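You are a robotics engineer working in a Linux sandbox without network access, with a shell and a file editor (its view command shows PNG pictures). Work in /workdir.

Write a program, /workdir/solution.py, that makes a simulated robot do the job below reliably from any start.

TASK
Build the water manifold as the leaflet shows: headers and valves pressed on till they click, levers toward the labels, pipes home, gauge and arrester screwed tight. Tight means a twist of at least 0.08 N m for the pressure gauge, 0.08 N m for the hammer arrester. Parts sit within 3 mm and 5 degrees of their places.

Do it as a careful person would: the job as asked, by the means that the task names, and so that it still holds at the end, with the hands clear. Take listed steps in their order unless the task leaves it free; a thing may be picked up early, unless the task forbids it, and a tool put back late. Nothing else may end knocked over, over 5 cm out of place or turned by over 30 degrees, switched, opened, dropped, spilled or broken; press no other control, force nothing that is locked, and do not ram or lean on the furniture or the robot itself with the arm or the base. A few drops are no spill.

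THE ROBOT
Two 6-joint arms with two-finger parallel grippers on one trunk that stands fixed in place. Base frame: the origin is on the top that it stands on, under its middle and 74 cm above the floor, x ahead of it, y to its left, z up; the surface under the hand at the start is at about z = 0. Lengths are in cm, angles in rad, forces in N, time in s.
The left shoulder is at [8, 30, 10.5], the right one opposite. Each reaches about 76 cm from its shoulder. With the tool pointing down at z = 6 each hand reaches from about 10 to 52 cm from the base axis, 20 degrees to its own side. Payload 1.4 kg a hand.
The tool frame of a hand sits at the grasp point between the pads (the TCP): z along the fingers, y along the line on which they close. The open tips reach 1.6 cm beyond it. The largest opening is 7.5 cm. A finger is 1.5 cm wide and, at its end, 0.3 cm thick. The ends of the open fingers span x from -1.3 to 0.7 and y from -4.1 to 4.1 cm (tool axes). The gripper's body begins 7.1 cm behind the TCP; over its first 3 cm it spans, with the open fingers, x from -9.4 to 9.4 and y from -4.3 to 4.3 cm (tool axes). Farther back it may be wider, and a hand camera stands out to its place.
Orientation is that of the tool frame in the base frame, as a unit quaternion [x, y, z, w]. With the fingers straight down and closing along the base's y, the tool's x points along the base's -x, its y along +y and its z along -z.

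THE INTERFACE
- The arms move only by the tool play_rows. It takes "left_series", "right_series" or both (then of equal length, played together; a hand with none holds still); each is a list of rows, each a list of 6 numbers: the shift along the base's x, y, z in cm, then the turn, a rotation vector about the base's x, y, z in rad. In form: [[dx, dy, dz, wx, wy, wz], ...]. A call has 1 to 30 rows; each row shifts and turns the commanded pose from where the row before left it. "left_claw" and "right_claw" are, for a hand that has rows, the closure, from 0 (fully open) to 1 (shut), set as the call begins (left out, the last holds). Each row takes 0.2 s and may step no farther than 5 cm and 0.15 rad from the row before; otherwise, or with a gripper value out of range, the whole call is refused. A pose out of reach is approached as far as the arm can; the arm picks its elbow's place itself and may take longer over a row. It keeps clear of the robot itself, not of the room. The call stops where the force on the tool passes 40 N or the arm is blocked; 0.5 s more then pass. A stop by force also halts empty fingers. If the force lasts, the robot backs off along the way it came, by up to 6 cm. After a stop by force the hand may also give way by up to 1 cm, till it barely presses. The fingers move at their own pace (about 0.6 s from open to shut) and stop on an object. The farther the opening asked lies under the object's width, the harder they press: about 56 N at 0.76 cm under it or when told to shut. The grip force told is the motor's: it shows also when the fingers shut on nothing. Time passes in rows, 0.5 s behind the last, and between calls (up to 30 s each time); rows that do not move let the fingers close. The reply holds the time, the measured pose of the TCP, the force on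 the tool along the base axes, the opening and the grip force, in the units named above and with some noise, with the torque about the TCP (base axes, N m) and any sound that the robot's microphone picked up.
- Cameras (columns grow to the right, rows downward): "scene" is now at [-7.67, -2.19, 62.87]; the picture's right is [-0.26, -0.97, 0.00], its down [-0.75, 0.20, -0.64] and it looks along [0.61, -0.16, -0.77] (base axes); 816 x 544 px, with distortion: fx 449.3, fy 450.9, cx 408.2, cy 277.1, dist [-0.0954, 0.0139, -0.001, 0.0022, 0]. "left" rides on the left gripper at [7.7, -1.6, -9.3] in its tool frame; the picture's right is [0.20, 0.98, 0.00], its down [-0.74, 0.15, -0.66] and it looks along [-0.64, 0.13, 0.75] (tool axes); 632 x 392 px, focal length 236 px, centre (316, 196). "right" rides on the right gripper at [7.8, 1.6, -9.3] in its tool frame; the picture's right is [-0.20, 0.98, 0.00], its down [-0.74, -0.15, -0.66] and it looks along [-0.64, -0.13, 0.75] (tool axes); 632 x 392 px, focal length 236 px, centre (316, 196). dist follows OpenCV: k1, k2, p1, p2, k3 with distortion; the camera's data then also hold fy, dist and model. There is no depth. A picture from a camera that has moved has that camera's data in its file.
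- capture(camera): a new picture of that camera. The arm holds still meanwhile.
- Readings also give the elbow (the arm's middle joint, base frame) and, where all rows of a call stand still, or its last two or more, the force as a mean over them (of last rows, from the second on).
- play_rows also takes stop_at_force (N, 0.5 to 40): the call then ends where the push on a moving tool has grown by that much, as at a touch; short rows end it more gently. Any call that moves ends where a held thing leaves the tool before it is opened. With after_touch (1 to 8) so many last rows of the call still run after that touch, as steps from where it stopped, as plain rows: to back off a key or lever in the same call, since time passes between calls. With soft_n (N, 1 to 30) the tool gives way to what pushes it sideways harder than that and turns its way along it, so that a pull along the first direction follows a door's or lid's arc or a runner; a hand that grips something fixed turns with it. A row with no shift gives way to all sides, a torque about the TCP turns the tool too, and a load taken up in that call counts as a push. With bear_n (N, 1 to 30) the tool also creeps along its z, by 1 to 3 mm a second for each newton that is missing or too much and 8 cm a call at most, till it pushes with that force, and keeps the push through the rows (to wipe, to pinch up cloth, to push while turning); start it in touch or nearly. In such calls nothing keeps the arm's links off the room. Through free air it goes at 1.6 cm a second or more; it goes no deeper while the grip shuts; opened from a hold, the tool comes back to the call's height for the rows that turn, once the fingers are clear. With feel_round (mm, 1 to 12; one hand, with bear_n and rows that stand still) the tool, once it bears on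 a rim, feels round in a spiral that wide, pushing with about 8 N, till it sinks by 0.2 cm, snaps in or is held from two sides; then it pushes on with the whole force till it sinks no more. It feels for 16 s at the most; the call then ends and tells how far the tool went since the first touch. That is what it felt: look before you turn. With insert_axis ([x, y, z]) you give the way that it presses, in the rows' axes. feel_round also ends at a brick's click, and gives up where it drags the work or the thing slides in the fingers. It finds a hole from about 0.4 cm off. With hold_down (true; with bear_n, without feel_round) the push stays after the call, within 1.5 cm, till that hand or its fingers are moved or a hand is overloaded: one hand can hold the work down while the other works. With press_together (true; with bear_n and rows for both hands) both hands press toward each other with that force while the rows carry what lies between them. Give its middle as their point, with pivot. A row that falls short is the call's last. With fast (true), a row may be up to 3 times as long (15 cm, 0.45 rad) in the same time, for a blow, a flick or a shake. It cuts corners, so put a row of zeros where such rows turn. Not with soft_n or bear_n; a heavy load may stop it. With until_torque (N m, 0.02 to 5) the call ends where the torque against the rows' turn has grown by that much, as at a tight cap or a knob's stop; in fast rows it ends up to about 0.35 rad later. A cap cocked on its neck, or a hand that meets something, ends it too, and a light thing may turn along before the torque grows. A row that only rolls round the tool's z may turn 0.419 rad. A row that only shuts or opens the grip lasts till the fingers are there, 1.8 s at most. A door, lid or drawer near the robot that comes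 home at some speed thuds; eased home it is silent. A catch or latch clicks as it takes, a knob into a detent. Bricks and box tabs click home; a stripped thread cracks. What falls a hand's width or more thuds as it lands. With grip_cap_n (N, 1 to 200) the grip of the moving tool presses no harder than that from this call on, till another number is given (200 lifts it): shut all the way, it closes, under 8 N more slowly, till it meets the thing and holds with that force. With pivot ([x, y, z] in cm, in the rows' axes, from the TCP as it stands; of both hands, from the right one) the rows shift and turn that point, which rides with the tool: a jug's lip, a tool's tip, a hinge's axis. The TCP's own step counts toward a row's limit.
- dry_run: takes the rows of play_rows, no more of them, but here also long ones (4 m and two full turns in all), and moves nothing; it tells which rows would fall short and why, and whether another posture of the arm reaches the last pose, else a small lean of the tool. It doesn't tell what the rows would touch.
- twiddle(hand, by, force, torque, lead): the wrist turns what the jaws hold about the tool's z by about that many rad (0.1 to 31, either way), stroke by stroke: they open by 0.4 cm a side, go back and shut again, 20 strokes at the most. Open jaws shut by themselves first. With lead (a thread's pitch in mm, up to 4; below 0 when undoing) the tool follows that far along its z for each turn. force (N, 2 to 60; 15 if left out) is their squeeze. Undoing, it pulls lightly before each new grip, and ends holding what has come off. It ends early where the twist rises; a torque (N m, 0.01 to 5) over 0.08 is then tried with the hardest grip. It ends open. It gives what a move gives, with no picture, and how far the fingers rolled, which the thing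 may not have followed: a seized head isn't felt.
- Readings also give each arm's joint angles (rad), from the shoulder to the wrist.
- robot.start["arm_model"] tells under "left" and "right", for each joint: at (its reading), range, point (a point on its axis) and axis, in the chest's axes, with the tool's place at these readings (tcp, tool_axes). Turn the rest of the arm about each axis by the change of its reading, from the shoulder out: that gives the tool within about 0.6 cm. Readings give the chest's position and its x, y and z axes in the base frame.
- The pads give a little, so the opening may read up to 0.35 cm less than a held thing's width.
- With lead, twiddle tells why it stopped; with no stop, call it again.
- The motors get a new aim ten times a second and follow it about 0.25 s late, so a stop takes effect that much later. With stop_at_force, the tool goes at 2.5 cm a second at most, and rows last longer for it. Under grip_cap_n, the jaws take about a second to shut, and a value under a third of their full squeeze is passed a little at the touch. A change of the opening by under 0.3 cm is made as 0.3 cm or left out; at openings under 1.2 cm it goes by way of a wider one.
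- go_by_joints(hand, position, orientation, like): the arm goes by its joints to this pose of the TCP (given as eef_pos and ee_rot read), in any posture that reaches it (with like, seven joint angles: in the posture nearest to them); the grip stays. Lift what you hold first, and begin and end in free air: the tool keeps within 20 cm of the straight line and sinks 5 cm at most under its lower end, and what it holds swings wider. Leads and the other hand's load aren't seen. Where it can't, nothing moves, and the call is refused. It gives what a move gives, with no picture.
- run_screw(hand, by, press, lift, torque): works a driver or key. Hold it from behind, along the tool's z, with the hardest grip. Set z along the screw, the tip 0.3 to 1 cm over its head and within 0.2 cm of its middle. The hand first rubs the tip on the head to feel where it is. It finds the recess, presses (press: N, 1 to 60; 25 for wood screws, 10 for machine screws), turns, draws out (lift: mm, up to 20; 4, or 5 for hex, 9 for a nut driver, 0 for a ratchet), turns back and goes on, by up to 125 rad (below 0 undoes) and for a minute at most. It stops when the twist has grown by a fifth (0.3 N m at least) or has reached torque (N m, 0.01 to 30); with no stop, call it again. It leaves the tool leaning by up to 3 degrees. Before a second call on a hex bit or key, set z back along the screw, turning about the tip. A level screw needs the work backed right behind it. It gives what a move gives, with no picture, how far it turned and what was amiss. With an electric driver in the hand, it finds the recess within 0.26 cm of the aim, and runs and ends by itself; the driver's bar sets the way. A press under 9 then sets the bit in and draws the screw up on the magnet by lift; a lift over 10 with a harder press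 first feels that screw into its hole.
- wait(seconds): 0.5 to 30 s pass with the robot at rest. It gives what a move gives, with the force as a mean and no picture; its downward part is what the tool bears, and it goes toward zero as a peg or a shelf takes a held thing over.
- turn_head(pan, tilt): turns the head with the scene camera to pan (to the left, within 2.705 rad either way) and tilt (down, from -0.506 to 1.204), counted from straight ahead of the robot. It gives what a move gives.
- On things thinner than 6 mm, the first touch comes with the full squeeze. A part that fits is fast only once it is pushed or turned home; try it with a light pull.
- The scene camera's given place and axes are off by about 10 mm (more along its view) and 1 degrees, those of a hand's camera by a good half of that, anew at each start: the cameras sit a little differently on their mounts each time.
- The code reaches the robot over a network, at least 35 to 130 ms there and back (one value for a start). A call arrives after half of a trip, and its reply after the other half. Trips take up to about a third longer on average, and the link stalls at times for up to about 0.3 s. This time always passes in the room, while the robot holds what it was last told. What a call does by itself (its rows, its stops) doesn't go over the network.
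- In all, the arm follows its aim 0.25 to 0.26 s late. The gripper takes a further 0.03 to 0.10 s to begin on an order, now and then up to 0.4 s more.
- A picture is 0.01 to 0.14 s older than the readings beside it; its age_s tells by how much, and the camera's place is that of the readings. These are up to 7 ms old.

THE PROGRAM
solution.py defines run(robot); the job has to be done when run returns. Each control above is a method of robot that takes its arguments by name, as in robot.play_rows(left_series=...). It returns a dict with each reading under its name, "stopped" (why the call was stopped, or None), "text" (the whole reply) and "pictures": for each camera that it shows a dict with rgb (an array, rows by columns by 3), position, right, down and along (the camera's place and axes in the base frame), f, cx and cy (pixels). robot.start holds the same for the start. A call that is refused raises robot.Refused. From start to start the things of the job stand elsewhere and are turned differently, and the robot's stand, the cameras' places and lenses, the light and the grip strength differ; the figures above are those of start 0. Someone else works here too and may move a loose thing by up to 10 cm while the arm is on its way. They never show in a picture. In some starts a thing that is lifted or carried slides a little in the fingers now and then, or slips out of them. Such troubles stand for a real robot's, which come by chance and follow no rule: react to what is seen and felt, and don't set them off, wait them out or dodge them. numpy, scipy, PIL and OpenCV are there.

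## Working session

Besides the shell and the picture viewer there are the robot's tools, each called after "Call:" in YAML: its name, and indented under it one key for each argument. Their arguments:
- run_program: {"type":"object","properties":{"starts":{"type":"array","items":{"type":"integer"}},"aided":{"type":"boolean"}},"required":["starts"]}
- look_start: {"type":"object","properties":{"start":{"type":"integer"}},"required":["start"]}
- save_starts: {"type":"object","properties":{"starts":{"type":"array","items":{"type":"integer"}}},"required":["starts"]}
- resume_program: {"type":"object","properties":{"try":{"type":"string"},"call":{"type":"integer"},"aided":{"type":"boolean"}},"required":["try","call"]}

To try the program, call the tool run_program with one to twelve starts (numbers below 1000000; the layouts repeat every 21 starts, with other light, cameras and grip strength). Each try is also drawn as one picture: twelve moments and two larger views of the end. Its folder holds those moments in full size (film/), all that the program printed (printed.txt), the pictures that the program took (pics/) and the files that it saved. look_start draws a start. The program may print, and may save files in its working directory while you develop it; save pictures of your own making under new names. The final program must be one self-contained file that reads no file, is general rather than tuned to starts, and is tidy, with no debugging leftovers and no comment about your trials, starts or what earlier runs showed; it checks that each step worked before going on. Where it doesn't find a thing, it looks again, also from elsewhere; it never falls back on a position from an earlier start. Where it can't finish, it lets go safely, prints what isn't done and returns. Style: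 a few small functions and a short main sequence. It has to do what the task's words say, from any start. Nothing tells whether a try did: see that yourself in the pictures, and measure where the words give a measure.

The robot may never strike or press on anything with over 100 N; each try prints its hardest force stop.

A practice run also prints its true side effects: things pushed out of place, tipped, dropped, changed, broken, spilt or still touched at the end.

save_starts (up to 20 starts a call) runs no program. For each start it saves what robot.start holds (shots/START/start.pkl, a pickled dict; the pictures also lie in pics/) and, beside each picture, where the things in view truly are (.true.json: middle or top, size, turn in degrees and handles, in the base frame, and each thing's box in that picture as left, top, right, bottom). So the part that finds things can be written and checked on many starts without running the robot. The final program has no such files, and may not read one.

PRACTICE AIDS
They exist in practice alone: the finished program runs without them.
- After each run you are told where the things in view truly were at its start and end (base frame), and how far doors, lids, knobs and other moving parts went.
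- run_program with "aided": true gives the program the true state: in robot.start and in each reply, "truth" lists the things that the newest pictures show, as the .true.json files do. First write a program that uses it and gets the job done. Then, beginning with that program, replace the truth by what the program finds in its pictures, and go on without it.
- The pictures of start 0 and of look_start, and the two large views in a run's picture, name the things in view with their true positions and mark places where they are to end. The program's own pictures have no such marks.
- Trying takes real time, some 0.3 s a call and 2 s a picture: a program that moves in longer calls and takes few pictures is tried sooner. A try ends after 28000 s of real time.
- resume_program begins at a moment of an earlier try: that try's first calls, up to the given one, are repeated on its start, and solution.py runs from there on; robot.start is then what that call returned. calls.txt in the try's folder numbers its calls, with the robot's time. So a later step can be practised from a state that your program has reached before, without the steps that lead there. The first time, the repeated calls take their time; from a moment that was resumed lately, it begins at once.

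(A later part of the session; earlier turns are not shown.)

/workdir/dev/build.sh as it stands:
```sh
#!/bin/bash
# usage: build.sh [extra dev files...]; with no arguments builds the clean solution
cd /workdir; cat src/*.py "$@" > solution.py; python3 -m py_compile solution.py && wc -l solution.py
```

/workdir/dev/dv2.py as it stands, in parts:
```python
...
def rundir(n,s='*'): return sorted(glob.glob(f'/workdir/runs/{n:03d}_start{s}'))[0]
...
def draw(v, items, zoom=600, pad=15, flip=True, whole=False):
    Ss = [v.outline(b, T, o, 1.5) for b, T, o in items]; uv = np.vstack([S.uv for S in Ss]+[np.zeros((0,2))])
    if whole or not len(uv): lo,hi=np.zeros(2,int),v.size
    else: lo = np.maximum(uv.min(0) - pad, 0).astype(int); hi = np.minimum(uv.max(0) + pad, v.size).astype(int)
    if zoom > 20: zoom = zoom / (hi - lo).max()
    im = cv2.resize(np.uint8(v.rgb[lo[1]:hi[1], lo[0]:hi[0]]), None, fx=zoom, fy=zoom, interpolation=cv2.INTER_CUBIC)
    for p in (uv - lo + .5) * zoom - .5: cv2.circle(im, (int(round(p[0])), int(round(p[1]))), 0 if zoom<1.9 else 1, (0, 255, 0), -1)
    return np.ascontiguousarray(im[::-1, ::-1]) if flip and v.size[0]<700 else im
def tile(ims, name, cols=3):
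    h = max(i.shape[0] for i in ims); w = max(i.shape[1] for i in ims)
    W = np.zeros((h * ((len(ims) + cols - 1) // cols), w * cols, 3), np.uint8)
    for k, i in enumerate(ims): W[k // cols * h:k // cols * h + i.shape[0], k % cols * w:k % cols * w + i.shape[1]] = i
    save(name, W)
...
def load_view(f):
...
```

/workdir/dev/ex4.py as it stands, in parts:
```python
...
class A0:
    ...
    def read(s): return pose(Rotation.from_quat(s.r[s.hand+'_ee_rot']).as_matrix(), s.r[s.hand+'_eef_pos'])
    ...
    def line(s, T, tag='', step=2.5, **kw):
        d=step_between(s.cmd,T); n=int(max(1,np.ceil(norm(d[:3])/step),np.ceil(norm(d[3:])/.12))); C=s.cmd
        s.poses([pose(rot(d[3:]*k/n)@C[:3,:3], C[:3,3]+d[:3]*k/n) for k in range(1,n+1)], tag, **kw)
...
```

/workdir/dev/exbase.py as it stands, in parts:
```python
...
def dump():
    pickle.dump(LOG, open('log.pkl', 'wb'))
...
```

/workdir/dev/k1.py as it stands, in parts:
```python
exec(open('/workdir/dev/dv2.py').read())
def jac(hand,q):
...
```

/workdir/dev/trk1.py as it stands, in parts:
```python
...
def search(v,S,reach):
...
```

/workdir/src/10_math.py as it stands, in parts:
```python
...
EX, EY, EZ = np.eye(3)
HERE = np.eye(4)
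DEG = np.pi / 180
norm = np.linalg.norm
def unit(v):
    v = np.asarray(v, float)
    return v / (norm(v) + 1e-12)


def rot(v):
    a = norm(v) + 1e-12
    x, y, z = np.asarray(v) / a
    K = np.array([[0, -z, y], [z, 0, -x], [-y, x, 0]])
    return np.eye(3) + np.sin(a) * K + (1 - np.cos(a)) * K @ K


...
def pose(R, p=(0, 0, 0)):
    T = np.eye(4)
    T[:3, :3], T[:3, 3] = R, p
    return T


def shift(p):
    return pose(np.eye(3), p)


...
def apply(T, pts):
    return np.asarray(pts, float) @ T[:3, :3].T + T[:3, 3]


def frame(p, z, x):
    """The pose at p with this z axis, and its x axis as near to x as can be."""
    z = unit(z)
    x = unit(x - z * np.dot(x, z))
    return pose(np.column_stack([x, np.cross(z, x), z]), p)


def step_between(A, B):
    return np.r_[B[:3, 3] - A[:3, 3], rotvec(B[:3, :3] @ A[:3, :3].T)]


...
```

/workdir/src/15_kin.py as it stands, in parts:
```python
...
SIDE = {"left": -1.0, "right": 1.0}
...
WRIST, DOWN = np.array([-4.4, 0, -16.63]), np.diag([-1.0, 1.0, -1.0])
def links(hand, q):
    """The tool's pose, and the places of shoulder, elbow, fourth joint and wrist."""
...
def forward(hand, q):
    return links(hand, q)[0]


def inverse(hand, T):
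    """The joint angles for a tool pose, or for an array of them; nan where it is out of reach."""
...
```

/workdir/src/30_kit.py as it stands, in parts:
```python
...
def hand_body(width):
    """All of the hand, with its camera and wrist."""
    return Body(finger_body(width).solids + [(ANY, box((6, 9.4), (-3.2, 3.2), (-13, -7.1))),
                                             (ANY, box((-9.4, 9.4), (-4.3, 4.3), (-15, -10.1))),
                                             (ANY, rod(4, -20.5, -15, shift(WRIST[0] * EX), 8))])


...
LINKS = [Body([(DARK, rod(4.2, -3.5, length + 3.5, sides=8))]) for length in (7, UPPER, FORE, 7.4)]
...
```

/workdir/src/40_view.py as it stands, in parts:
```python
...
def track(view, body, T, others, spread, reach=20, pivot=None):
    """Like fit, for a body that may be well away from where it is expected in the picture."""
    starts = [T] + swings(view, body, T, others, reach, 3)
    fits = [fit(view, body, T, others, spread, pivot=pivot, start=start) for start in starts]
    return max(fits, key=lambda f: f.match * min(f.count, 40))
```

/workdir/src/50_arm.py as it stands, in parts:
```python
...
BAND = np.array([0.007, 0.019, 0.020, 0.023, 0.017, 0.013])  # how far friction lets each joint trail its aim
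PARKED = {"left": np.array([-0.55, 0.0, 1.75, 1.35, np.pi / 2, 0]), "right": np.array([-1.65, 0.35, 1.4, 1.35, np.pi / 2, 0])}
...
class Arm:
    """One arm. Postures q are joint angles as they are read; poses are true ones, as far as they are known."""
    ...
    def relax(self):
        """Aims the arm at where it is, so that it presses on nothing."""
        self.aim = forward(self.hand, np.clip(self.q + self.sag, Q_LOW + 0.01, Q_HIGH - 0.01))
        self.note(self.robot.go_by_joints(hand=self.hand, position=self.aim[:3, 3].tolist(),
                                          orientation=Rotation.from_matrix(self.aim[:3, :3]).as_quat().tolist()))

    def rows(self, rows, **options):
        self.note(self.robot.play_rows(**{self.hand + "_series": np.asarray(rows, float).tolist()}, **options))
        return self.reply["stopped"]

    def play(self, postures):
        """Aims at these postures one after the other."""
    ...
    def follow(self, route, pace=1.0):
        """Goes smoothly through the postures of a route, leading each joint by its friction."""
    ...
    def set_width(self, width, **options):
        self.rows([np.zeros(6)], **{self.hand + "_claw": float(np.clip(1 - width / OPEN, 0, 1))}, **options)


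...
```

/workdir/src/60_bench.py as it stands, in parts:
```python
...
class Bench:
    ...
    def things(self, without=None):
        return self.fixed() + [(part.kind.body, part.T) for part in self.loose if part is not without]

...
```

Call:
run_program:
  starts: [0,1]
  aided: true

```text
start 0: the program ran to its end; ended at 161 s after 609 calls; force stops 0; side effects: none; picture: runs/011_start0/film.png
truly, at the start (base frame, cm): blue plastic pipe middle [40.8, -35.0, 5.4], turned -90.0 degrees; blue plastic pipe middle [40.8, -41.0, 5.4], turned -90.0 degrees; blue plastic pipe middle [40.8, -47.0, 5.4], turned -90.0 degrees; white plastic pipe middle [47.8, -35.0, 5.4], turned -90.0 degrees; red plastic pipe middle [47.8, -41.0, 5.4], turned -90.0 degrees; red plastic pipe middle [47.8, -47.0, 5.4], turned -90.0 degrees; cold water header middle [36.1, 13.5, 3.7], turned 0.0 degrees; pressure gauge middle [22.3, 29.5, 3.2], turned -96.0 degrees; blue lever valve middle [21.6, -54.6, 1.7], turned -124.0 degrees; blue lever valve middle [16.9, -18.8, 1.6], turned -99.0 degrees; blue lever valve middle [14.7, -55.0, 1.1], turned 141.0 degrees; blue lever valve middle [31.3, -34.0, 4.3], turned -90.0 degrees; hot water header middle [36.1, 20.5, 3.7], turned 0.0 degrees; hammer arrester middle [40.2, 27.1, 2.2], turned -16.0 degrees; red lever valve middle [40.3, -55.6, 1.7], turned -135.0 degrees; red lever valve middle [34.4, -41.4, 2.0], turned -19.0 degrees
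truly, at the end (base frame, cm): blue plastic pipe middle [40.8, -35.0, 5.4], turned -90.0 degrees; blue plastic pipe middle [40.8, -41.0, 5.4], turned -90.0 degrees; blue plastic pipe middle [40.8, -47.0, 5.4], turned -90.0 degrees; white plastic pipe middle [47.8, -35.0, 5.4], turned -90.0 degrees; red plastic pipe middle [47.8, -41.0, 5.4], turned -90.0 degrees; red plastic pipe middle [47.8, -47.0, 5.4], turned -90.0 degrees; cold water header middle [36.1, 13.5, 3.7], turned 0.0 degrees; pressure gauge middle [22.3, 29.5, 3.2], turned -96.0 degrees; blue lever valve middle [21.6, -54.6, 1.7], turned -124.0 degrees; blue lever valve middle [16.9, -18.8, 1.6], turned -99.0 degrees; blue lever valve middle [14.7, -55.0, 1.1], turned 141.0 degrees; blue lever valve middle [31.3, -34.0, 4.3], turned -90.0 degrees; hot water header middle [36.1, 20.5, 3.7], turned 0.0 degrees; hammer arrester middle [40.2, 27.1, 2.2], turned -16.0 degrees; red lever valve middle [40.3, -55.6, 1.7], turned -135.0 degrees; red lever valve middle [34.4, -41.4, 2.0], turned -19.0 degrees

start 1: the program ran to its end; ended at 197 s after 609 calls; force stops 0; side effects: none; picture: runs/011_start1/film.png
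truly, at the start (base frame, cm): blue plastic pipe middle [40.8, -35.0, 5.4], turned -90.0 degrees; blue plastic pipe middle [40.8, -41.0, 5.4], turned -90.0 degrees; blue plastic pipe middle [40.8, -47.0, 5.4], turned -90.0 degrees; white plastic pipe middle [47.8, -35.0, 5.4], turned -90.0 degrees; red plastic pipe middle [47.8, -41.0, 5.4], turned -90.0 degrees; red plastic pipe middle [47.8, -47.0, 5.4], turned -90.0 degrees; cold water header middle [36.1, 13.5, 3.7], turned 0.0 degrees; pressure gauge middle [23.2, 28.1, 3.2], turned 112.0 degrees; blue lever valve middle [14.5, -53.8, 1.1], turned -149.0 degrees; blue lever valve middle [14.4, -19.5, 1.1], turned -106.0 degrees; blue lever valve middle [24.8, -50.6, 2.0], turned 62.0 degrees; blue lever valve middle [47.4, -30.9, 2.0], turned -87.0 degrees; hot water header middle [36.1, 20.5, 3.7], turned 0.0 degrees; hammer arrester middle [47.3, 31.3, 2.2], turned -50.0 degrees; red lever valve middle [33.8, -42.4, 2.0], turned 133.0 degrees; red lever valve middle [47.1, -57.5, 1.3], turned -42.0 degrees
truly, at the end (base frame, cm): blue plastic pipe middle [40.8, -35.0, 5.4], turned -90.0 degrees; blue plastic pipe middle [40.8, -41.0, 5.4], turned -90.0 degrees; blue plastic pipe middle [40.8, -47.0, 5.4], turned -90.0 degrees; white plastic pipe middle [47.8, -35.0, 5.4], turned -90.0 degrees; red plastic pipe middle [47.8, -41.0, 5.4], turned -90.0 degrees; red plastic pipe middle [47.8, -47.0, 5.4], turned -90.0 degrees; cold water header middle [36.1, 13.5, 3.7], turned 0.0 degrees; pressure gauge middle [23.2, 28.1, 3.2], turned 112.0 degrees; blue lever valve middle [14.4, -19.5, 1.1], turned -106.0 degrees; blue lever valve middle [24.8, -50.6, 2.0], turned 62.0 degrees; blue lever valve middle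 [47.4, -30.9, 2.0], turned -87.0 degrees; hot water header middle [36.1, 20.5, 3.7], turned 0.0 degrees; hammer arrester middle [47.3, 31.3, 2.2], turned -50.0 degrees; red lever valve middle [33.8, -42.4, 2.0], turned 133.0 degrees; red lever valve middle [47.1, -57.5, 1.3], turned -42.0 degrees
```

```bash
cd /workdir; cat > dev/k2.py <<'E'
exec(open('/workdir/dev/dv2.py').read())
import re
def jac(hand,q):
    T=forward(hand,q); return np.array([step_between(T,forward(hand,q+1e-5*e))/1e-5 for e in np.eye(6)]).T*np.r_[[.01]*3,[1]*3][:,None]
PP=[]
for s in (0,1):
    D,P=pickle.load(open(f'/workdir/runs/011_start{s}/e1.pkl','rb')); PP+=P
    for h in SIDE:
        dq=np.array([q-qa for hh,t,q,qa,F in D if hh==h]); tau=np.array([jac(h,q).T@F for hh,t,q,qa,F in D if hh==h])
        K=[np.polyfit(dq[:,j],tau[:,j],1) for j in range(6)]
        print(s,h,'K',np.array(K)[:,0],'off',np.array(K)[:,1],'res',np.array([np.std(tau[:,j]-np.polyval(K[j],dq[:,j])) for j in range(6)]), 'max dq',abs(dq).max(0))
from collections import Counter
print(Counter(re.sub(r'[-0-9.]+','#',t)[:160] for h,T,t in PP).most_common(8))
E
python3 dev/k2.py
```

```text
0 left K [16.465  6.264 47.225  1.553  2.616  4.152] off [ 0.054 -0.011 -0.028 -0.083 -0.015  0.018] res [0.194 0.364 0.357 0.466 0.112 0.058] max dq [0.008 0.027 0.023 0.02  0.025 0.021]
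0 right K [19.383  6.139 53.367 12.35   3.424  1.548] off [-0.038  0.04  -0.174 -0.075  0.038 -0.004] res [0.208 0.365 0.344 0.443 0.116 0.071] max dq [0.01  0.027 0.023 0.028 0.022 0.016]
1 left K [18.072  5.043 48.389 -6.299  3.582  3.193] off [-0.028  0.097  0.07   0.07   0.023 -0.021] res [0.121 0.448 0.418 0.491 0.091 0.058] max dq [0.009 0.029 0.027 0.033 0.024 0.016]
1 right K [23.606 -4.268 47.569 17.572 -1.045  3.703] off [-0.004  0.145 -0.052  0.084  0.071 -0.011] res [0.155 0.41  0.592 0.544 0.093 0.045] max dq [0.011 0.025 0.026 0.024 0.016 0.021]
[('every row is in reach', 821), ("right hand would fall short: row # (row #: the arm would meet the robot's body; short by # cm and # rad; no clear posture reaches the last pose from here; it do", 61), ("left hand would fall short: row # (row #: the arm would meet the robot's body; short by # cm and # rad; no clear posture reaches the last pose from here; it doe", 41), ("right hand would fall short: row # (row #: the arm would meet the robot's body; short by # cm and # rad; no clear posture reaches the last pose from here)", 35), ("left hand would fall short: row # (row #: the arm would meet the robot's body; short by # cm and # rad; no clear posture reaches the last pose from here)", 31), ("left hand would fall short: row # (row #: the arm would meet the robot's body; short by # cm and # rad; another posture of the arm reaches the last pose)", 4), ("left hand would fall short: row #, # (row #: the arm would meet the robot's body; short by # cm and # rad; no clear posture reaches the last pose from here)", 3), ("right hand would fall short: row # (row #: the arm would meet the robot's body; short by # cm and # rad; another posture of the arm reaches the last pose)", 2)]
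```

```bash
cd /workdir; cat > dev/e2.py <<'E'
import pickle
def jac(hand,q):
    T=forward(hand,q); return np.array([step_between(T,forward(hand,q+1e-5*e))/1e-5 for e in np.eye(6)]).T*np.r_[[.01]*3,[1]*3][:,None]
def run(robot):
    rng=np.random.default_rng(int(robot.start['pictures']['scene']['f']*10)); D=[]; K=np.array([80,80,80,20,10,10.])
    arms=[Arm(robot,h) for h in SIDE]
    for arm in arms: arm.follow([arm.q-(0,0.15,0.1,0,0,0), PARKED[arm.hand]])
    for arm,spots in zip(arms,[(((23,3,2.5),0,0),((38,3,3.4),25,40)),(((23,-8,2.5),0,-60),((38,-18,3.4),20,0))]):
        h=arm.hand; arm.set_width(0)
        def rec(tag,F=None): D.append((h,tag,arm.q,inverse(h,arm.aim),np.r_[arm.reply[h+'_force'],arm.reply[h+'_torque']],F,arm.reply['stopped'])); pickle.dump(D,open('e2.pkl','wb'))
        def shake(q):
            tr=np.outer(np.linspace(1.5,0.8,7)*(-1)**np.arange(7),1.07*BAND*(1,1,-1,1,1,1)); arm.play([*(q+np.repeat(tr,2,0)),q]); arm.rows([np.zeros(6)]*3)
        for p,tilt,yaw in spots:
            az=np.arctan2(p[1]+30*SIDE[h],p[0]-6)
            T=pose(rot(az*EZ)@rot(-tilt*DEG*EY)@rot((yaw*DEG-az)*EZ)@DOWN,p); up=inverse(h,shift((0,0,11))@T)
            arm.follow([np.r_[arm.q[0],up[1:]],up]); arm.follow([inverse(h,shift(2*EZ)@T)]); shake(arm.q); rec('free')
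            arm.follow([inverse(h,shift(-2.5*EZ)@T)],0.4); rec('touch')
            q0=arm.q
            for F in ((0,0,-6),(0,0,-12),(4,0,-12),(0,4,-12),(0,0,-20),(-5,0,-20),(0,-5,-20),(0,0,-28),(0,0,-12)):
                q=arm.q+jac(h,arm.q).T@np.r_[F,0,0,0]/K
                try: arm.play(np.linspace(inverse(h,arm.aim),q,4)[1:]); rec('ff',F); shake(q); rec('shaken',F)
                except Setback as e: print(e)
            arm.relax(); arm.follow([up])
        arm.follow([np.r_[PARKED[h][0],up[1:]],PARKED[h]])
E
dev/build.sh dev/e2.py
```

```text
1350 solution.py
```

Call:
run_program:
  starts: [1]
  aided: true

```text
start 1: the program ran to its end; ended at 326 s after 148 calls; force stops 0; side effects: none; picture: runs/012_start1/film.png
truly, at the start (base frame, cm): blue plastic pipe middle [40.8, -35.0, 5.4], turned -90.0 degrees; blue plastic pipe middle [40.8, -41.0, 5.4], turned -90.0 degrees; blue plastic pipe middle [40.8, -47.0, 5.4], turned -90.0 degrees; white plastic pipe middle [47.8, -35.0, 5.4], turned -90.0 degrees; red plastic pipe middle [47.8, -41.0, 5.4], turned -90.0 degrees; red plastic pipe middle [47.8, -47.0, 5.4], turned -90.0 degrees; cold water header middle [36.1, 13.5, 3.7], turned 0.0 degrees; pressure gauge middle [23.2, 28.1, 3.2], turned 112.0 degrees; blue lever valve middle [14.5, -53.8, 1.1], turned -149.0 degrees; blue lever valve middle [14.4, -19.5, 1.1], turned -106.0 degrees; blue lever valve middle [24.8, -50.6, 2.0], turned 62.0 degrees; blue lever valve middle [47.4, -30.9, 2.0], turned -87.0 degrees; hot water header middle [36.1, 20.5, 3.7], turned 0.0 degrees; hammer arrester middle [47.3, 31.3, 2.2], turned -50.0 degrees; red lever valve middle [33.8, -42.4, 2.0], turned 133.0 degrees; red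 lever valve middle [47.1, -57.5, 1.3], turned -42.0 degrees
truly, at the end (base frame, cm): blue plastic pipe middle [40.8, -35.0, 5.4], turned -90.0 degrees; blue plastic pipe middle [40.8, -41.0, 5.4], turned -90.0 degrees; blue plastic pipe middle [40.8, -47.0, 5.4], turned -90.0 degrees; white plastic pipe middle [47.8, -35.0, 5.4], turned -90.0 degrees; red plastic pipe middle [47.8, -41.0, 5.4], turned -90.0 degrees; red plastic pipe middle [47.8, -47.0, 5.4], turned -90.0 degrees; cold water header middle [36.1, 13.5, 3.7], turned 0.0 degrees; pressure gauge middle [23.2, 28.1, 3.2], turned 112.0 degrees; blue lever valve middle [14.4, -19.5, 1.1], turned -106.0 degrees; blue lever valve middle [24.9, -50.6, 2.0], turned 62.0 degrees; blue lever valve middle [47.4, -30.9, 2.0], turned -87.0 degrees; hot water header middle [36.1, 20.5, 3.7], turned 0.0 degrees; hammer arrester middle [47.4, 31.3, 2.2], turned -50.0 degrees; red lever valve middle [33.9, -42.4, 2.0], turned 133.0 degrees; red lever valve middle [47.1, -57.5, 1.3], turned -42.0 degrees
```

```bash
cd /workdir; cat > dev/k3.py <<'E'
exec(open('/workdir/dev/dv2.py').read())
np.set_printoptions(precision=2)
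def jac(hand,q):
    T=forward(hand,q); return np.array([step_between(T,forward(hand,q+1e-5*e))/1e-5 for e in np.eye(6)]).T*np.r_[[.01]*3,[1]*3][:,None]
D=pickle.load(open('/workdir/runs/012_start1/e2.pkl','rb'))
for h,t,q,qa,F,want,st in D:
    if t=='touch': T0=forward(h,q)
    if t!='free' and t!='ff': e=step_between(T0,forward(h,q)); print(h,t,want,F[:3],F[3:],'moved',e[:3],e[3:]/DEG)
S=[d for d in D if d[1]=='shaken']
dq=np.array([q-qa for h,t,q,qa,F,*_ in S]); tau=np.array([jac(h,q).T@F for h,t,q,qa,F,*_ in S])
for j in range(6):
    k=np.polyfit(dq[:,j],tau[:,j],1); print(j,k,np.std(tau[:,j]-np.polyval(k,dq[:,j])),np.std(tau[:,j]))
E
python3 dev/k3.py
```

```text
left touch None [ 2.7  0.  21.5] [ 0.19  0.08 -0.07] moved [0. 0. 0.] [0. 0. 0.]
left shaken (0, 0, -6) [-0.1  0.4  5.7] [ 0.    0.09 -0.01] moved [-0.06  0.04  0.12] [ 0.11  0.   -0.12]
left shaken (0, 0, -12) [ 0.2 -0.4 11.2] [-0.01  0.05 -0.01] moved [-0.03  0.06  0.05] [ 0.46 -0.11 -0.23]
left shaken (4, 0, -12) [-3.3 -1.1 11.1] [ 0.01  0.07 -0.01] moved [0.11 0.11 0.05] [ 0.8  -0.35  0.22]
left shaken (0, 4, -12) [-0.3 -2.3 13.5] [-0.04  0.02  0.06] moved [0.03 0.27 0.04] [ 1.15 -0.23  0.11]
left shaken (0, 0, -20) [ 0.2 -2.7 18. ] [0.09 0.1  0.06] moved [ 0.05  0.12 -0.03] [ 0.92 -0.12  0.34]
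left shaken (-5, 0, -20) [ 4.8 -0.1 19.5] [0.03 0.04 0.01] moved [-0.24  0.07 -0.01] [ 0.92  0.46 -0.  ]
left shaken (0, -5, -20) [ 1.1  2.2 17.6] [ 0.07  0.05 -0.04] moved [-0.13 -0.08  0.  ] [1.15 0.23 0.34]
left shaken (0, 0, -28) [ 2.6 -1.7 26.2] [0.09 0.13 0.01] moved [-0.1   0.24 -0.23] [2.52 0.68 0.45]
left shaken (0, 0, -12) [ 0.8 -0.9 13.3] [0.03 0.05 0.  ] moved [-0.06  0.    0.03] [2.18 0.45 0.34]
left touch None [-2.3  5.6 16.5] [ 0.15  0.2  -0.09] moved [0. 0. 0.] [0. 0. 0.]
left shaken (0, 0, -6) [-1.   0.9  6.2] [-0.02 -0.01  0.02] moved [ 0.41 -0.12  0.08] [-0.44 -0.9   0.05]
left shaken (0, 0, -12) [-3.8  2.6 11.6] [-0.07 -0.07  0.03] moved [ 0.4  -0.06 -0.07] [-0.53 -1.17 -0.41]
left shaken (4, 0, -12) [-3.9  0.9 11.9] [-0.07  0.06 -0.02] moved [ 0.61 -0.03 -0.04] [-0.4  -1.31 -0.1 ]
left shaken (0, 4, -12) [-4.1  0.6 14.1] [-0.16  0.02 -0.06] moved [ 0.57  0.06 -0.12] [-0.57 -1.36 -0.61]
left shaken (0, 0, -20) [-4.   2.7 19.8] [-0.06  0.04  0.01] moved [ 0.37  0.04 -0.29] [-0.75 -1.72 -1.29]
left shaken (-5, 0, -20) [-1.   4.3 21.3] [-0.1  -0.02  0.05] moved [ 0.04 -0.08 -0.61] [-0.81 -1.88 -2.39]
left shaken (0, -5, -20) [-2.8  6.8 20.9] [-0.02  0.05  0.01] moved [ 0.19 -0.25 -0.29] [-1.47 -3.1  -2.78]
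left shaken (0, 0, -28) [-4.1  4.6 27.1] [-0.11  0.03 -0.01] moved [-0.08  0.14 -1.06] [-0.68 -3.04 -3.21]
left shaken (0, 0, -12) [-2.4  2.6 15.4] [-0.05  0.08  0.  ] moved [ 0.32 -0.18 -0.14] [-1.92 -4.8  -3.41]
right touch None [ 0.2 -4.6 26.4] [-0.3  -0.05 -0.06] moved [0. 0. 0.] [0. 0. 0.]
right shaken (0, 0, -6) [-0.6 -1.5  6.3] [ 0.02 -0.09 -0.04] moved [ 0.01 -0.08  0.13] [-0.06 -0.1   0.  ]
right shaken (0, 0, -12) [ 0.  -0.9 10.2] [-0.03 -0.03  0.  ] moved [-0.01 -0.13  0.1 ] [-0.11 -0.2   0.  ]
right shaken (4, 0, -12) [-3.6  2.5 11. ] [-0.04 -0.02 -0.02] moved [ 0.19 -0.15  0.06] [-0.37 -0.18 -0.51]
right shaken (0, 4, -12) [ 1.  -1.8 10.1] [-0.12 -0.04  0.03] moved [-0.02  0.03  0.12] [-0.03  0.41 -0.41]
right shaken (0, 0, -20) [ 0.7 -0.6 20.6] [-0.08 -0.05  0.  ] moved [ 0.01 -0.13  0.02] [-0.54  0.44 -0.41]
right shaken (-5, 0, -20) [ 2.9 -1.1 19.9] [-0.08 -0.15  0.02] moved [-0.3  -0.27 -0.06] [-0.7   1.07  0.26]
right shaken (0, -5, -20) [-1.4  3.1 21.2] [-0.01 -0.1  -0.02] moved [-0.13 -0.48 -0.11] [-0.89  0.52  0.26]
right shaken (0, 0, -28) [-0.1  0.2 25.3] [-0.06 -0.07  0.01] moved [-0.19 -0.43 -0.4 ] [-1.19  0.69  0.27]
right shaken (0, 0, -12) [-0.5  0.1 14.8] [-0.07 -0.06  0.  ] moved [ 0.04 -0.14  0.06] [-0.39  0.23  0.26]
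right touch None [-4.5 -2.3 22.6] [-0.06  0.17 -0.05] moved [0. 0. 0.] [0. 0. 0.]
right shaken (0, 0, -6) [-1.8 -1.3  7. ] [ 0.01 -0.03 -0.04] moved [-0.04  0.01  0.07] [ 0.13  0.01 -0.09]
right shaken (0, 0, -12) [-0.8  0.4 11.9] [0.   0.05 0.02] moved [-0.09  0.05  0.02] [ 0.13  0.01 -0.09]
right shaken (4, 0, -12) [-5.6 -0.6 11. ] [ 0.01  0.03 -0.04] moved [-0.   -0.1   0.03] [ 0.06 -0.32 -0.36]
right shaken (0, 4, -12) [-0.8 -2.9 12.2] [-0.03  0.    0.05] moved [-0.16  0.25  0.05] [ 0.69 -0.22 -0.02]
right shaken (0, 0, -20) [-2.  -0.2 20.1] [ 0.03 -0.01 -0.02] moved [-0.18  0.07 -0.06] [ 0.38 -0.21 -0.18]
right shaken (-5, 0, -20) [-0.4 -2.3 20.5] [ 0.02 -0.08 -0.02] moved [-0.46  0.06 -0.3 ] [ 0.58  0.12 -0.01]
right shaken (0, -5, -20) [-2.1  2.7 22. ] [ 0.07  0.07 -0.01] moved [-0.19 -0.19 -0.13] [ 0.29 -0.67 -0.35]
right shaken (0, 0, -28) [-1.2 -0.6 27. ] [0.07 0.   0.  ] moved [-0.49 -0.13 -0.61] [ 0.26  0.01 -0.19]
right shaken (0, 0, -12) [-1.3 -1.2 15.6] [0.02 0.03 0.  ] moved [-0.14  0.05  0.  ] [ 0.75 -1.37 -0.32]
0 [79.01 -0.01] 0.2295925283162123 0.6353360751093665
1 [77.05 -0.09] 0.3402644031010677 2.116431442940458
2 [77.25  0.14] 0.2893481307398252 1.6913550151264864
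3 [9.61 0.05] 0.184451284238657 0.5947999664011863
4 [ 9.83 -0.02] 0.11210147620164912 0.41224834893698303
5 [8.7 0. ] 0.03764722250150031 0.13246603587635186
```

```bash
cd /workdir; cat > dev/k4.py <<'E'
exec(open('/workdir/dev/dv2.py').read())
PP=[]
for s in (0,1): PP+=pickle.load(open(f'/workdir/runs/011_start{s}/e1.pkl','rb'))[1]
def pts(h,T):
    q=inverse(h,T); T,j=links(h,q); P=[apply(T,hand_body(7.5).wire)]
    for body,a,b in list(zip(LINKS[1:],j,j[1:]))[1:]: P.append(apply(frame(a,b-a,np.cross(b-a,(1,2,.1))),body.wire))
    return np.vstack(P)
Q=[(pts(h,T),'body' in t) for h,T,t in PP]; y=np.array([b for _,b in Q])
best=[]
for cx in np.arange(-12,3,1.5):
  for wy in (0,3,6,9,12):
    d=np.array([norm(np.c_[P[:,0]-cx,np.maximum(abs(P[:,1])-wy,0)],axis=1).min() for P,_ in Q])
    r=d[y].max(); best.append(((d[~y]<r).sum(),cx,wy,r,np.sort(d[y])[-5:],np.sort(d[~y])[:3]))
for b in sorted(best,key=lambda b:b[0])[:6]: print(b)
E
python3 dev/k4.py
```

```text
(np.int64(744), np.float64(-12.0), 12, np.float64(21.04897914651423), array([19.569, 20.209, 20.266, 20.444, 21.049]), array([3.546, 3.846, 3.864]))
(np.int64(754), np.float64(-10.5), 12, np.float64(20.009968996527505), array([18.722, 19.022, 19.162, 19.327, 20.01 ]), array([2.046, 2.346, 2.364]))
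(np.int64(768), np.float64(-9.0), 12, np.float64(19.032556196517405), array([17.881, 17.882, 18.131, 18.422, 19.033]), array([0.546, 0.846, 0.864]))
(np.int64(775), np.float64(-12.0), 9, np.float64(23.25600316058453), array([22.003, 22.069, 22.121, 22.615, 23.256]), array([3.846, 3.849, 3.864]))
(np.int64(779), np.float64(-7.5), 12, np.float64(18.12670768521394), array([16.601, 16.799, 17.43 , 17.541, 18.127]), array([0.002, 0.006, 0.02 ]))
(np.int64(784), np.float64(-10.5), 9, np.float64(22.319969066661333), array([20.701, 21.042, 21.48 , 21.521, 22.32 ]), array([2.346, 2.364, 2.535]))
```

```bash
cd /workdir; cat >> dev/k4.py <<'E'
import matplotlib; matplotlib.use('Agg')
E
python3 -c "import matplotlib" ; cat > dev/k5.py <<'E'
exec(open('/workdir/dev/k4.py').read().split('best=[]')[0])
free=np.vstack([P for P,b in Q if not b])
ims=[]
for z0,z1 in ((-2,6),(6,14),(14,22),(22,30),(30,38),(38,50)):
    im=np.zeros((360,420,3),np.uint8)
    for P,col in ((np.vstack([P for P,b in Q if b]),(255,0,0)),(free,(255,255,255))):
        p=P[(P[:,2]>z0)&(P[:,2]<z1)]; u=np.int32(210-p[:,1]*7); v=np.int32(240-p[:,0]*7); ok=(u>=0)&(u<420)&(v>=0)&(v<360); im[v[ok],u[ok]]=col
    cv2.line(im,(0,240),(420,240),(0,255,0)); cv2.line(im,(210,0),(210,360),(0,255,0)); cv2.line(im,(0,170),(420,170),(0,120,0)); ims.append(im)
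tile(ims,'a')
import re
for (h,T,t),(P,b) in zip(PP,Q):
    if b and T[0,3]>15: print(h,T[:3,3].round(0),T[:3,2].round(1),T[:3,0].round(1),inverse(h,T).round(1),re.search('short by [^;]*',t)[0])
E
python3 dev/k5.py | head -30
```

```text
left [23. 22.  2.] [ 0.1 -0.5 -0.9] [-0.8  0.5 -0.4] [ 0.1 -0.3  2.5  0.7  1.1 -0.4] short by 0.5 cm and 0.0 rad
left [17. 23. 13.] [ 0.6 -0.3 -0.7] [-0.5 -0.8 -0.1] [-0.7 -1.1  2.5  1.4  0.9  0.4] short by 0.6 cm and 0.0 rad
left [16.  6.  2.] [ 0.4  0.2 -0.9] [0.4 0.9 0.3] [ 1.5  0.3  2.   1.   2.  -0.5] short by 0.5 cm and 0.0 rad
left [19. 25.  1.] [ 0.5  0.3 -0.8] [-0.7  0.6 -0.2] [ 1.1 -0.3  2.6  0.9  2.2  0.5] short by 5.9 cm and 0.0 rad
right [ 15. -14.   1.] [ 0.5  0.3 -0.8] [-0.5 -0.7 -0.6] [ 1.4 -0.6  2.7  0.5  2.1  0.4] short by 8.1 cm and 0.0 rad
right [ 18. -16.   2.] [ 0.7 -0.  -0.7] [ 0.2 -0.9  0.3] [ 1.6 -0.   2.6  0.7  2.4 -0.2] short by 0.8 cm and 0.0 rad
right [ 17. -19.   9.] [ 0.2  0.7 -0.7] [-0.9 -0.1 -0.3] [-0.1 -0.6  2.6  1.1  0.7 -0.2] short by 5.5 cm and 0.0 rad
right [ 16. -22.  10.] [ 0.3  0.3 -0.9] [ 0.6 -0.8 -0.1] [ 1.2 -1.   2.5  1.2  1.7 -1. ] short by 2.9 cm and 0.0 rad
right [ 19. -24.   5.] [ 0.5 -0.5 -0.7] [-0.2 -0.9  0.5] [ 1.3  0.   2.5  1.1  2.3 -0.1] short by 2.9 cm and 0.0 rad
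right [ 20. -16.   2.] [ 0.5  0.5 -0.7] [-0.7 -0.3 -0.7] [ 0.7 -0.9  2.9  0.3  1.5  0.2] short by 3.6 cm and 0.0 rad
left [17. 24.  8.] [ 0.2  0.1 -1. ] [-0.8  0.5 -0.1] [ 0.7 -0.5  2.4  1.2  1.8  0.1] short by 3.6 cm and 0.0 rad
left [18. 21.  8.] [ 0.5  0.2 -0.8] [-0.6  0.8 -0.2] [ 1.2 -0.4  2.4  1.2  2.2  0.3] short by 4.8 cm and 0.0 rad
right [ 19. -23.   2.] [ 0.4  0.2 -0.9] [0.3 0.9 0.3] [-0.  -1.2  2.9  1.   1.4  1.9] short by 3.3 cm and 0.0 rad
right [ 16. -15.   1.] [ 0.3  0.4 -0.9] [ 0.7 -0.7 -0.1] [ 1.4 -0.7  2.8  0.5  1.8 -0.9] short by 0.8 cm and 0.0 rad
right [ 23. -20.   7.] [ 0.2  0.7 -0.7] [-0.9 -0.1 -0.4] [-0.1 -0.4  2.5  0.8  0.8 -0.3] short by 1.3 cm and 0.0 rad
right [ 16. -18.  13.] [ 0.2  0.7 -0.7] [-0.4 -0.6 -0.7] [ 0.4 -0.9  2.4  1.1  1.  -0.5] short by 3.5 cm and 0.0 radTraceback (most recent call last):
  File "<string>", line 1, in <module>
    import matplotlib
ModuleNotFoundError: No module named 'matplotlib'
```

View /workdir/v/a.png

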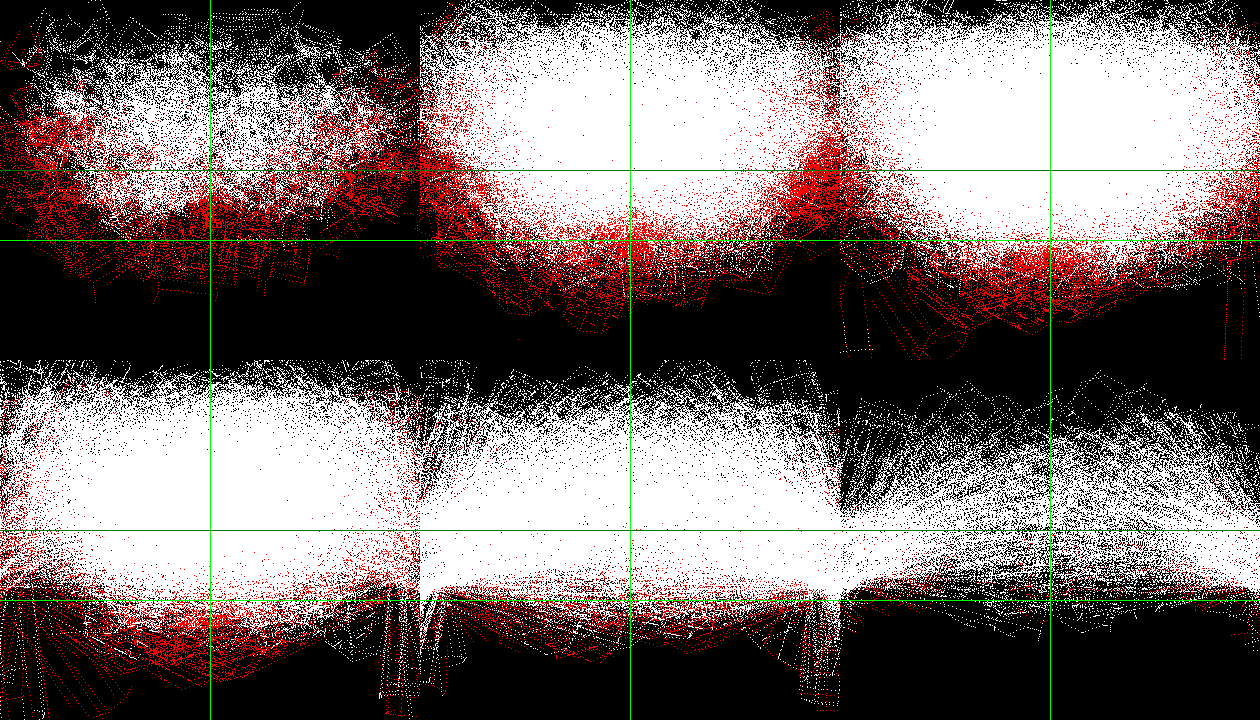

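```bash
cd /workdir; cat > dev/k6.py <<'E'
exec(open('/workdir/dev/dv2.py').read())
PP=[]
for s in (0,1): PP+=pickle.load(open(f'/workdir/runs/011_start{s}/e1.pkl','rb'))[1]
def seg(P,a,b):
    t=np.clip((P-a)@(b-a)/((b-a)@(b-a)),0,1); return norm(P-a-t[:,None]*(b-a),axis=1).min()
X=[];y=[]
for h,T,t in PP:
    q=inverse(h,T); _,j=links(h,q); P=apply(T,hand_body(7.5).wire); b=np.array([6,-30*SIDE[h],0.])
    fore=np.linspace(j[1],j[2],10); W=np.linspace(j[2],j[3],4)
    X.append([seg(P,b,b+8*EZ),seg(P,j[0],j[1]),seg(P,np.array([-7,0,0.]),np.array([-7,0,60.])),seg(P,j[1],j[2]-unit(j[2]-j[1])*6),seg(W,j[0],j[1]),*q]); y.append('body' in t)
X=np.array(X);y=np.array(y)
best=[]
for r in product(np.arange(4,11,.5),np.arange(2,9,.5),np.arange(2,9,1.)):
    hit=(X[:,:3]<r).any(1); best.append((4*(y&~hit).sum()+(~y&hit).sum(),(y&~hit).sum(),(~y&hit).sum(),r))
best.sort(key=lambda b:b[0])
for b in best[:5]: print(b)
r=best[0][3]; hit=(X[:,:3]<r).any(1)
np.set_printoptions(precision=1)
for k in np.nonzero(y&~hit)[0]: print(PP[k][0],X[k],PP[k][1][:3,3],PP[k][2][60:120])
E
python3 dev/k6.py
```

```text
(np.int64(164), np.int64(15), np.int64(104), (np.float64(7.5), np.float64(2.0), np.float64(8.0)))
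(np.int64(164), np.int64(15), np.int64(104), (np.float64(7.5), np.float64(2.5), np.float64(8.0)))
(np.int64(165), np.int64(15), np.int64(105), (np.float64(7.5), np.float64(3.0), np.float64(8.0)))
(np.int64(166), np.int64(15), np.int64(106), (np.float64(7.5), np.float64(3.5), np.float64(8.0)))
(np.int64(166), np.int64(13), np.int64(114), (np.float64(8.0), np.float64(2.0), np.float64(8.0)))
left [17.9 13.3  9.1  6.4 24.5  1.4  0.   2.   0.8  1.4  0.5] [6.5 0.9 7.4]  the robot's body; short by 0.4 cm and 0.0 rad; no clear pos
left [17.7 12.2  9.5  5.6 24.8  1.5  0.3  2.   1.   2.  -0.5] [16.2  5.7  2.4]  the robot's body; short by 0.5 cm and 0.0 rad; no clear pos
right [16.7 14.2  8.5  8.  22.   1.5 -0.1  2.3  0.4  1.8 -0.7] [14.2  0.   4. ] t the robot's body; short by 1.1 cm and 0.0 rad; no clear po
right [16.6 12.7  9.8  6.7 24.2  1.4  0.   2.1  0.8  1.6  0.4] [ 8.9 -1.7  5.3] t the robot's body; short by 0.4 cm and 0.0 rad; no clear po
right [32.7 18.   8.4  4.5 25.2  1.7  0.7  1.3  1.2  1.8 -0.9] [7.2 9.  1.9] t the robot's body; short by 7.8 cm and 0.0 rad; another pos
left [30.5 20.4 11.2  6.  25.2  1.3  0.7  1.4  0.8  1.   0.4] [  6.9 -13.6   1.2]  the robot's body; short by 0.9 cm and 0.0 rad; no clear pos
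left [ 7.7  5.6 15.4  4.6 17.3  1.2 -0.4  2.4  1.2  1.1 -1.1] [ 6.8 17.6  5.6]  the robot's body; short by 6.4 cm and 0.0 rad; no clear pos
left [15.2 13.2  8.4  6.4 22.6  1.6 -0.1  2.3  0.8  1.9  0.9] [8.4 5.3 4.6]  the robot's body; short by 0.6 cm and 0.0 rad; no clear pos
left [ 9.8  6.  14.8  4.1 21.3  1.3  0.3  2.2  1.3  1.7 -0.4] [13.6 18.8  4.1]  the robot's body; short by 0.4 cm and 0.0 rad; no clear pos
left [19.6 14.1  8.4  5.6 25.2  1.5  0.4  1.8  1.   1.6  0.2] [8.1 1.5 1.2]  the robot's body; short by 3.2 cm and 0.0 rad; no clear pos
left [19.  13.1  8.4  5.1 25.2  1.5  0.2  1.8  1.1  1.7  0.4] [7.8 2.3 6.8]  the robot's body; short by 1.1 cm and 0.0 rad; no clear pos
left [27.7 22.5  8.4  6.8 24.8  1.5  0.3  2.   0.7  1.4 -1.6] [10.  -5.   1.1]  the robot's body; short by 2.1 cm and 0.0 rad; no clear pos
left [ 7.8  7.4 16.8  4.2 18.8  1.1  0.1  2.3  1.3  1.2 -1.4] [ 9.4 18.6  1.4]  the robot's body; short by 4.0 cm and 0.0 rad; no clear pos
right [19.1 14.9 10.4  5.2 25.2  1.3  0.4  1.9  1.1  1.2 -0.7] [ 8.6 -2.4  1.2] t the robot's body; short by 1.1 cm and 0.0 rad; no clear po
right [ 9.3  7.3 13.9  5.4 18.1  1.2 -0.2  2.4  1.1  1.6  0.9] [  8.3 -16.1   3.2] t the robot's body; short by 0.8 cm and 0.0 rad; no clear po
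```

```bash
cd /workdir; grep -E "PLAN|SETBACK" runs/010_start1/log.txt | grep -v -E "header|arrester|gauge" | cut -c1-170 | head -50; sed -n '/^def pick/,$p' /dev/null; sed -n 183,203p runs/010_start1/log.txt | cut -c1-200
```

```text
 474.3 c201 p50 PLAN red lever valve [ 34.59 -41.56   1.99] right steps 3 h[-0.5 -0.1  4.9] w4.4/5.4 tilt 10->10 to [18. -3.  1.] up0 cost 0.9 cpu 2.75
 506.4 c215 p52 PLAN red lever valve [15.06 -3.19  1.04] right steps 2 h[-0.5 -0.1  4.9] w5.4/5.4 tilt 40->50 to [16. -9.  0.] up1 cost 0.7 cpu 1.12
 529.1 c226 p53 SETBACK the fingers missed the red lever valve
 539.9 c232 p54 PLAN red lever valve [ 47.57 -57.21   1.36] NONE cpu 0.47
 551.9 c235 p55 PLAN red lever valve [ 47.57 -57.21   1.36] NONE cpu 0.44
 551.9 c235 p55 PLAN red lever valve [15.21 -3.46  1.2 ] right steps 3 h[-0.5 -0.1  3.6] w4.4/5.4 tilt 10->3 to [18. -3.  1.] up0 cost 0.8 cpu 1.86
 584.5 c249 p57 PLAN red lever valve [ 47.57 -57.21   1.36] NONE cpu 0.46
 584.5 c249 p57 PLAN red lever valve [15.06 -3.19  1.04] right steps 2 h[-0.5 -0.1  4.9] w5.4/5.4 tilt 40->50 to [16. -9.  0.] up1 cost 0.7 cpu 1.06
 607.8 c260 p58 SETBACK the fingers missed the red lever valve
 607.8 c260 p58 PLAN red lever valve [ 47.57 -57.21   1.36] NONE cpu 0.48
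 614.6 c265 p59 PLAN red lever valve [ 47.57 -57.21   1.36] NONE cpu 0.50
 614.6 c265 p59 PLAN red lever valve [15.23 -3.67  1.16] right steps 2 h[-0.5 -0.1  4.9] w5.4/5.4 tilt 41->50 to [16. -3.  0.] up1 cost 0.8 cpu 0.79
 631.5 c275 p60 SETBACK the fingers missed the red lever valve
 631.5 c275 p60 PLAN red lever valve [ 47.57 -57.21   1.36] NONE cpu 0.43
 644.5 c281 p61 PLAN red lever valve [15.2  -3.71  1.2 ] right steps 2 h[-0.5 -0.1  4.9] w4.4/5.4 tilt 32->60 to [16.  3.  0.] up1 cost 1.0 cpu 0.62
 668.0 c292 p62 SETBACK the fingers missed the red lever valve
 668.0 c292 p62 PLAN red lever valve [ 47.57 -57.21   1.36] NONE cpu 0.42
 674.1 c297 p63 PLAN red lever valve [15.21 -3.82  1.16] right steps 2 h[-0.5 -0.1  4.9] w5.4/5.4 tilt 42->50 to [16. -3.  0.] up1 cost 0.8 cpu 0.71
 693.2 c307 p64 SETBACK the fingers missed the red lever valve
 693.2 c307 p64 PLAN red lever valve [ 47.57 -57.21   1.36] NONE cpu 0.39
 701.4 c312 p65 PLAN red lever valve [15.21 -3.72  1.22] right steps 2 h[-0.5 -0.1  4.9] w5.4/5.4 tilt 42->50 to [16.  3.  0.] up1 cost 0.8 cpu 0.88
 720.4 c322 p66 SETBACK the fingers missed the red lever valve
 720.4 c322 p66 PLAN red lever valve [ 47.57 -57.21   1.36] NONE cpu 0.43
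 733.7 c329 p68 PLAN blue lever valve [ 48.19 -30.3    1.95] NONE cpu 1.73
 744.0 c331 p69 PLAN blue lever valve [ 15.   -19.01   1.21] right steps 2 h[-0.5 -0.1  4.9] w5.4/5.4 tilt 32->60 to [ 15. -46.   0.] up1 cost 0.6 cpu 0.96
 762.9 c339 p70 SETBACK the fingers missed the blue lever valve
 762.9 c339 p70 PLAN blue lever valve [ 48.19 -30.3    1.95] NONE cpu 0.77
 770.3 c344 p71 PLAN blue lever valve [ 14.99 -18.77   1.16] right steps 2 h[-0.5 -0.1  4.9] w4.4/5.4 tilt 32->60 to [ 15. -46.   0.] up1 cost 1.0 cpu 0.79
 791.7 c353 p72 SETBACK the fingers missed the blue lever valve
 791.7 c353 p72 PLAN blue lever valve [ 48.19 -30.3    1.95] NONE cpu 0.77
 800.2 c358 p73 PLAN blue lever valve [ 14.97 -18.79   1.14] right steps 2 h[-0.5 -0.1  4.9] w5.4/5.4 tilt 41->50 to [24. -9.  1.] up1 cost 0.7 cpu 1.01
 821.6 c369 p74 SETBACK the fingers missed the blue lever valve
 821.6 c369 p74 PLAN blue lever valve [ 48.19 -30.3    1.95] NONE cpu 0.70
 833.4 c375 p75 PLAN blue lever valve [ 14.96 -18.76   1.17] right steps 2 h[-0.5 -0.1  4.9] w4.4/5.4 tilt 31->60 to [ 15. -46.   0.] up1 cost 1.0 cpu 0.61
 853.3 c384 p76 SETBACK the fingers missed the blue lever valve
 853.3 c384 p76 PLAN blue lever valve [ 48.19 -30.3    1.95] NONE cpu 0.67
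 861.3 c389 p77 PLAN blue lever valve [ 15.01 -18.81   1.19] right steps 2 h[-0.5 -0.1  4.9] w5.4/5.4 tilt 32->60 to [ 15. -46.   0.] up1 cost 0.6 cpu 0.82
 882.0 c399 p78 SETBACK the fingers missed the blue lever valve
 882.0 c399 p78 PLAN blue lever valve [ 48.19 -30.3    1.95] NONE cpu 0.58
 889.5 c404 p79 PLAN blue lever valve [ 15.03 -18.81   1.19] right steps 2 h[-0.5 -0.1  4.9] w5.4/5.4 tilt 32->60 to [ 15. -46.   0.] up1 cost 0.6 cpu 0.60
 909.7 c414 p80 SETBACK the fingers missed the blue lever valve
 909.7 c414 p80 PLAN blue lever valve [ 48.19 -30.3    1.95] NONE cpu 0.60
 919.3 c420 p81 PLAN blue lever valve [ 15.02 -18.76   1.16] right steps 2 h[-0.5 -0.1  4.9] w4.4/5.4 tilt 31->60 to [ 15. -46.   0.] up1 cost 1.0 cpu 0.49
 937.8 c429 p82 SETBACK the fingers missed the blue lever valve
 937.8 c429 p82 PLAN blue lever valve [ 48.19 -30.3    1.95] NONE cpu 0.58
 950.4 c436 p83 PLAN blue lever valve [ 25.23 -50.14   2.05] right steps 3 h[-0.5 -0.1  4.9] w5.4/5.4 tilt 5->3 to [ 18. -37.   1.] up0 cost 0.3 cpu 0.63
 977.4 c449 p85 PLAN blue lever valve [ 48.19 -30.3    1.95] NONE cpu 0.62
 977.4 c449 p85 PLAN blue lever valve [ 15.16 -39.19   1.04] right steps 2 h[-0.5 -0.1  3.6] w5.4/5.4 tilt 40->50 to [ 15. -46.   0.] up1 cost 0.7 cpu 0.42
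 983.4 c454 p86 SETBACK the blue lever valve isn't where it was
 983.4 c454 p86 PLAN blue lever valve [ 48.19 -30.3    1.95] NONE cpu 0.61
 367.1 c171 p45  width 7.00 -> 6.95 grip 0.10
 369.9 c172 p45  travel left [24.15 29.11  8.92] miss [0.59 -0.09 0.88|-0.1 -2.6 0.3] cpu 0.04
 369.9 c173 p46    track 4 m 0.68 n 160 [-0.24 -0.09 -0.05|-0.8 2.0 0.7] cpu 0.11
 374.4 c175 p46  settle left miss [0.80 0.12 1.01|0.5 -2.7 0.1] F [0.7, -0.4, 1.0]
 376.0 c176 p46  width 0 -> 4.85 grip 51.70
 383.5 c178 p46  travel left [15.15 -3.78  8.58] miss [0.09 -0.58 1.48|-2.6 -0.3 -0.1] cpu 0.12
 383.5 c179 p47    track 4 m 0.90 n 176 [-0.16 -0.00 0.16|-0.5 -1.6 0.1] cpu 0.08
 383.5 c179 p47    held est-true [-0.31 -0.02 -0.19] true [14.0, -4.7, 6.8] yaw 107.00 tilt 3
 388.0 c181 p47  settle left miss [0.25 -0.51 1.60|-2.0 -1.2 0.1] F [-0.2, -0.4, -1.1]
 389.0 c182 p47  width 7.00 -> 7.05 grip 0.00
 390.6 c183 p47 PLAN pressure gauge [15.06 -3.19  2.3 ] left steps 2 h[0.  0.  3.5] w7.0/7.0 tilt 20->20 to [ 23. -15.   1.] up1 cost 0.1 cpu 11.37
 402.8 c184 p47  width 7.00 -> 7.05 grip 0.10
 404.6 c185 p47  travel left [15.43 -3.79  8.57] miss [0.51 -0.60 1.45|-2.3 -2.3 0.2] cpu 0.03
 404.6 c186 p48    track 4 m 0.85 n 149 [0.29 -0.53 -0.05|-0.0 0.5 0.4] cpu 0.12
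 409.2 c188 p48  settle left miss [0.49 -0.68 1.73|-2.3 -2.0 0.1] F [-0.4, 0.3, 0.3]
 410.7 c189 p48  width 0 -> 4.92 grip 52.10
 423.0 c192 p48  travel left [ 23.44 -15.36   8.82] miss [-0.10 -0.19 0.80|-1.9 1.1 0.8] cpu 0.27
 423.0 c193 p49    track 4 m 0.97 n 160 [-0.06 0.00 0.20|-0.3 1.7 -0.3] cpu 0.07
 423.0 c193 p49    held est-true [-0.   -0.11  0.07] true [23.0, -16.3, 6.0] yaw -76.00 tilt 3
 427.4 c195 p49  settle left miss [-0.00 -0.46 2.09|-2.6 -0.2 0.2] F [0.3, -2.4, 0.3]
 428.4 c196 p49  width 7.00 -> 7.05 grip 0.00
```

```bash
cd /workdir; cat > dev/t1.py <<'E'
exec(open('/workdir/dev/dv2.py').read())
ims=[]
for f in sys.argv[1:]:
    r,s,n=f.split('/'); L=load_view(f'{rundir(int(r),s)}/view{int(n):03d}.pkl'); v,arm=L.v,L.arm
    items=[]
    if arm and arm.held:
        cam=v.T; v.T=arm.mount
        seen=track(v,arm.held.kind.body,arm.held.T,[(L.hid[0][0],HERE)],(0.1,0.03,0.1,0.02,0.03,0.03)); print(f,seen.match,step_between(arm.held.T,seen.T))
        im=draw(v,[(arm.held.kind.body,seen.T,[(L.hid[0][0],HERE)]),(L.hid[0][0],HERE,[(arm.held.kind.body,seen.T)])],2,whole=True)
    else: im=draw(v,[(b,T,L.hid) for b,T in L.b.things()[2:]],2,whole=True)
    ims.append(im)
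tile(ims,'a',1)
E
python3 dev/t1.py 10/0/22 10/0/23
```

```text
10/0/22 0.4936708860759494 [ 0.054  0.031  0.176  0.017 -0.006  0.005]
10/0/23 0.2565217391304348 [ 0.017 -0.001  0.285  0.007 -0.07  -0.005]
```

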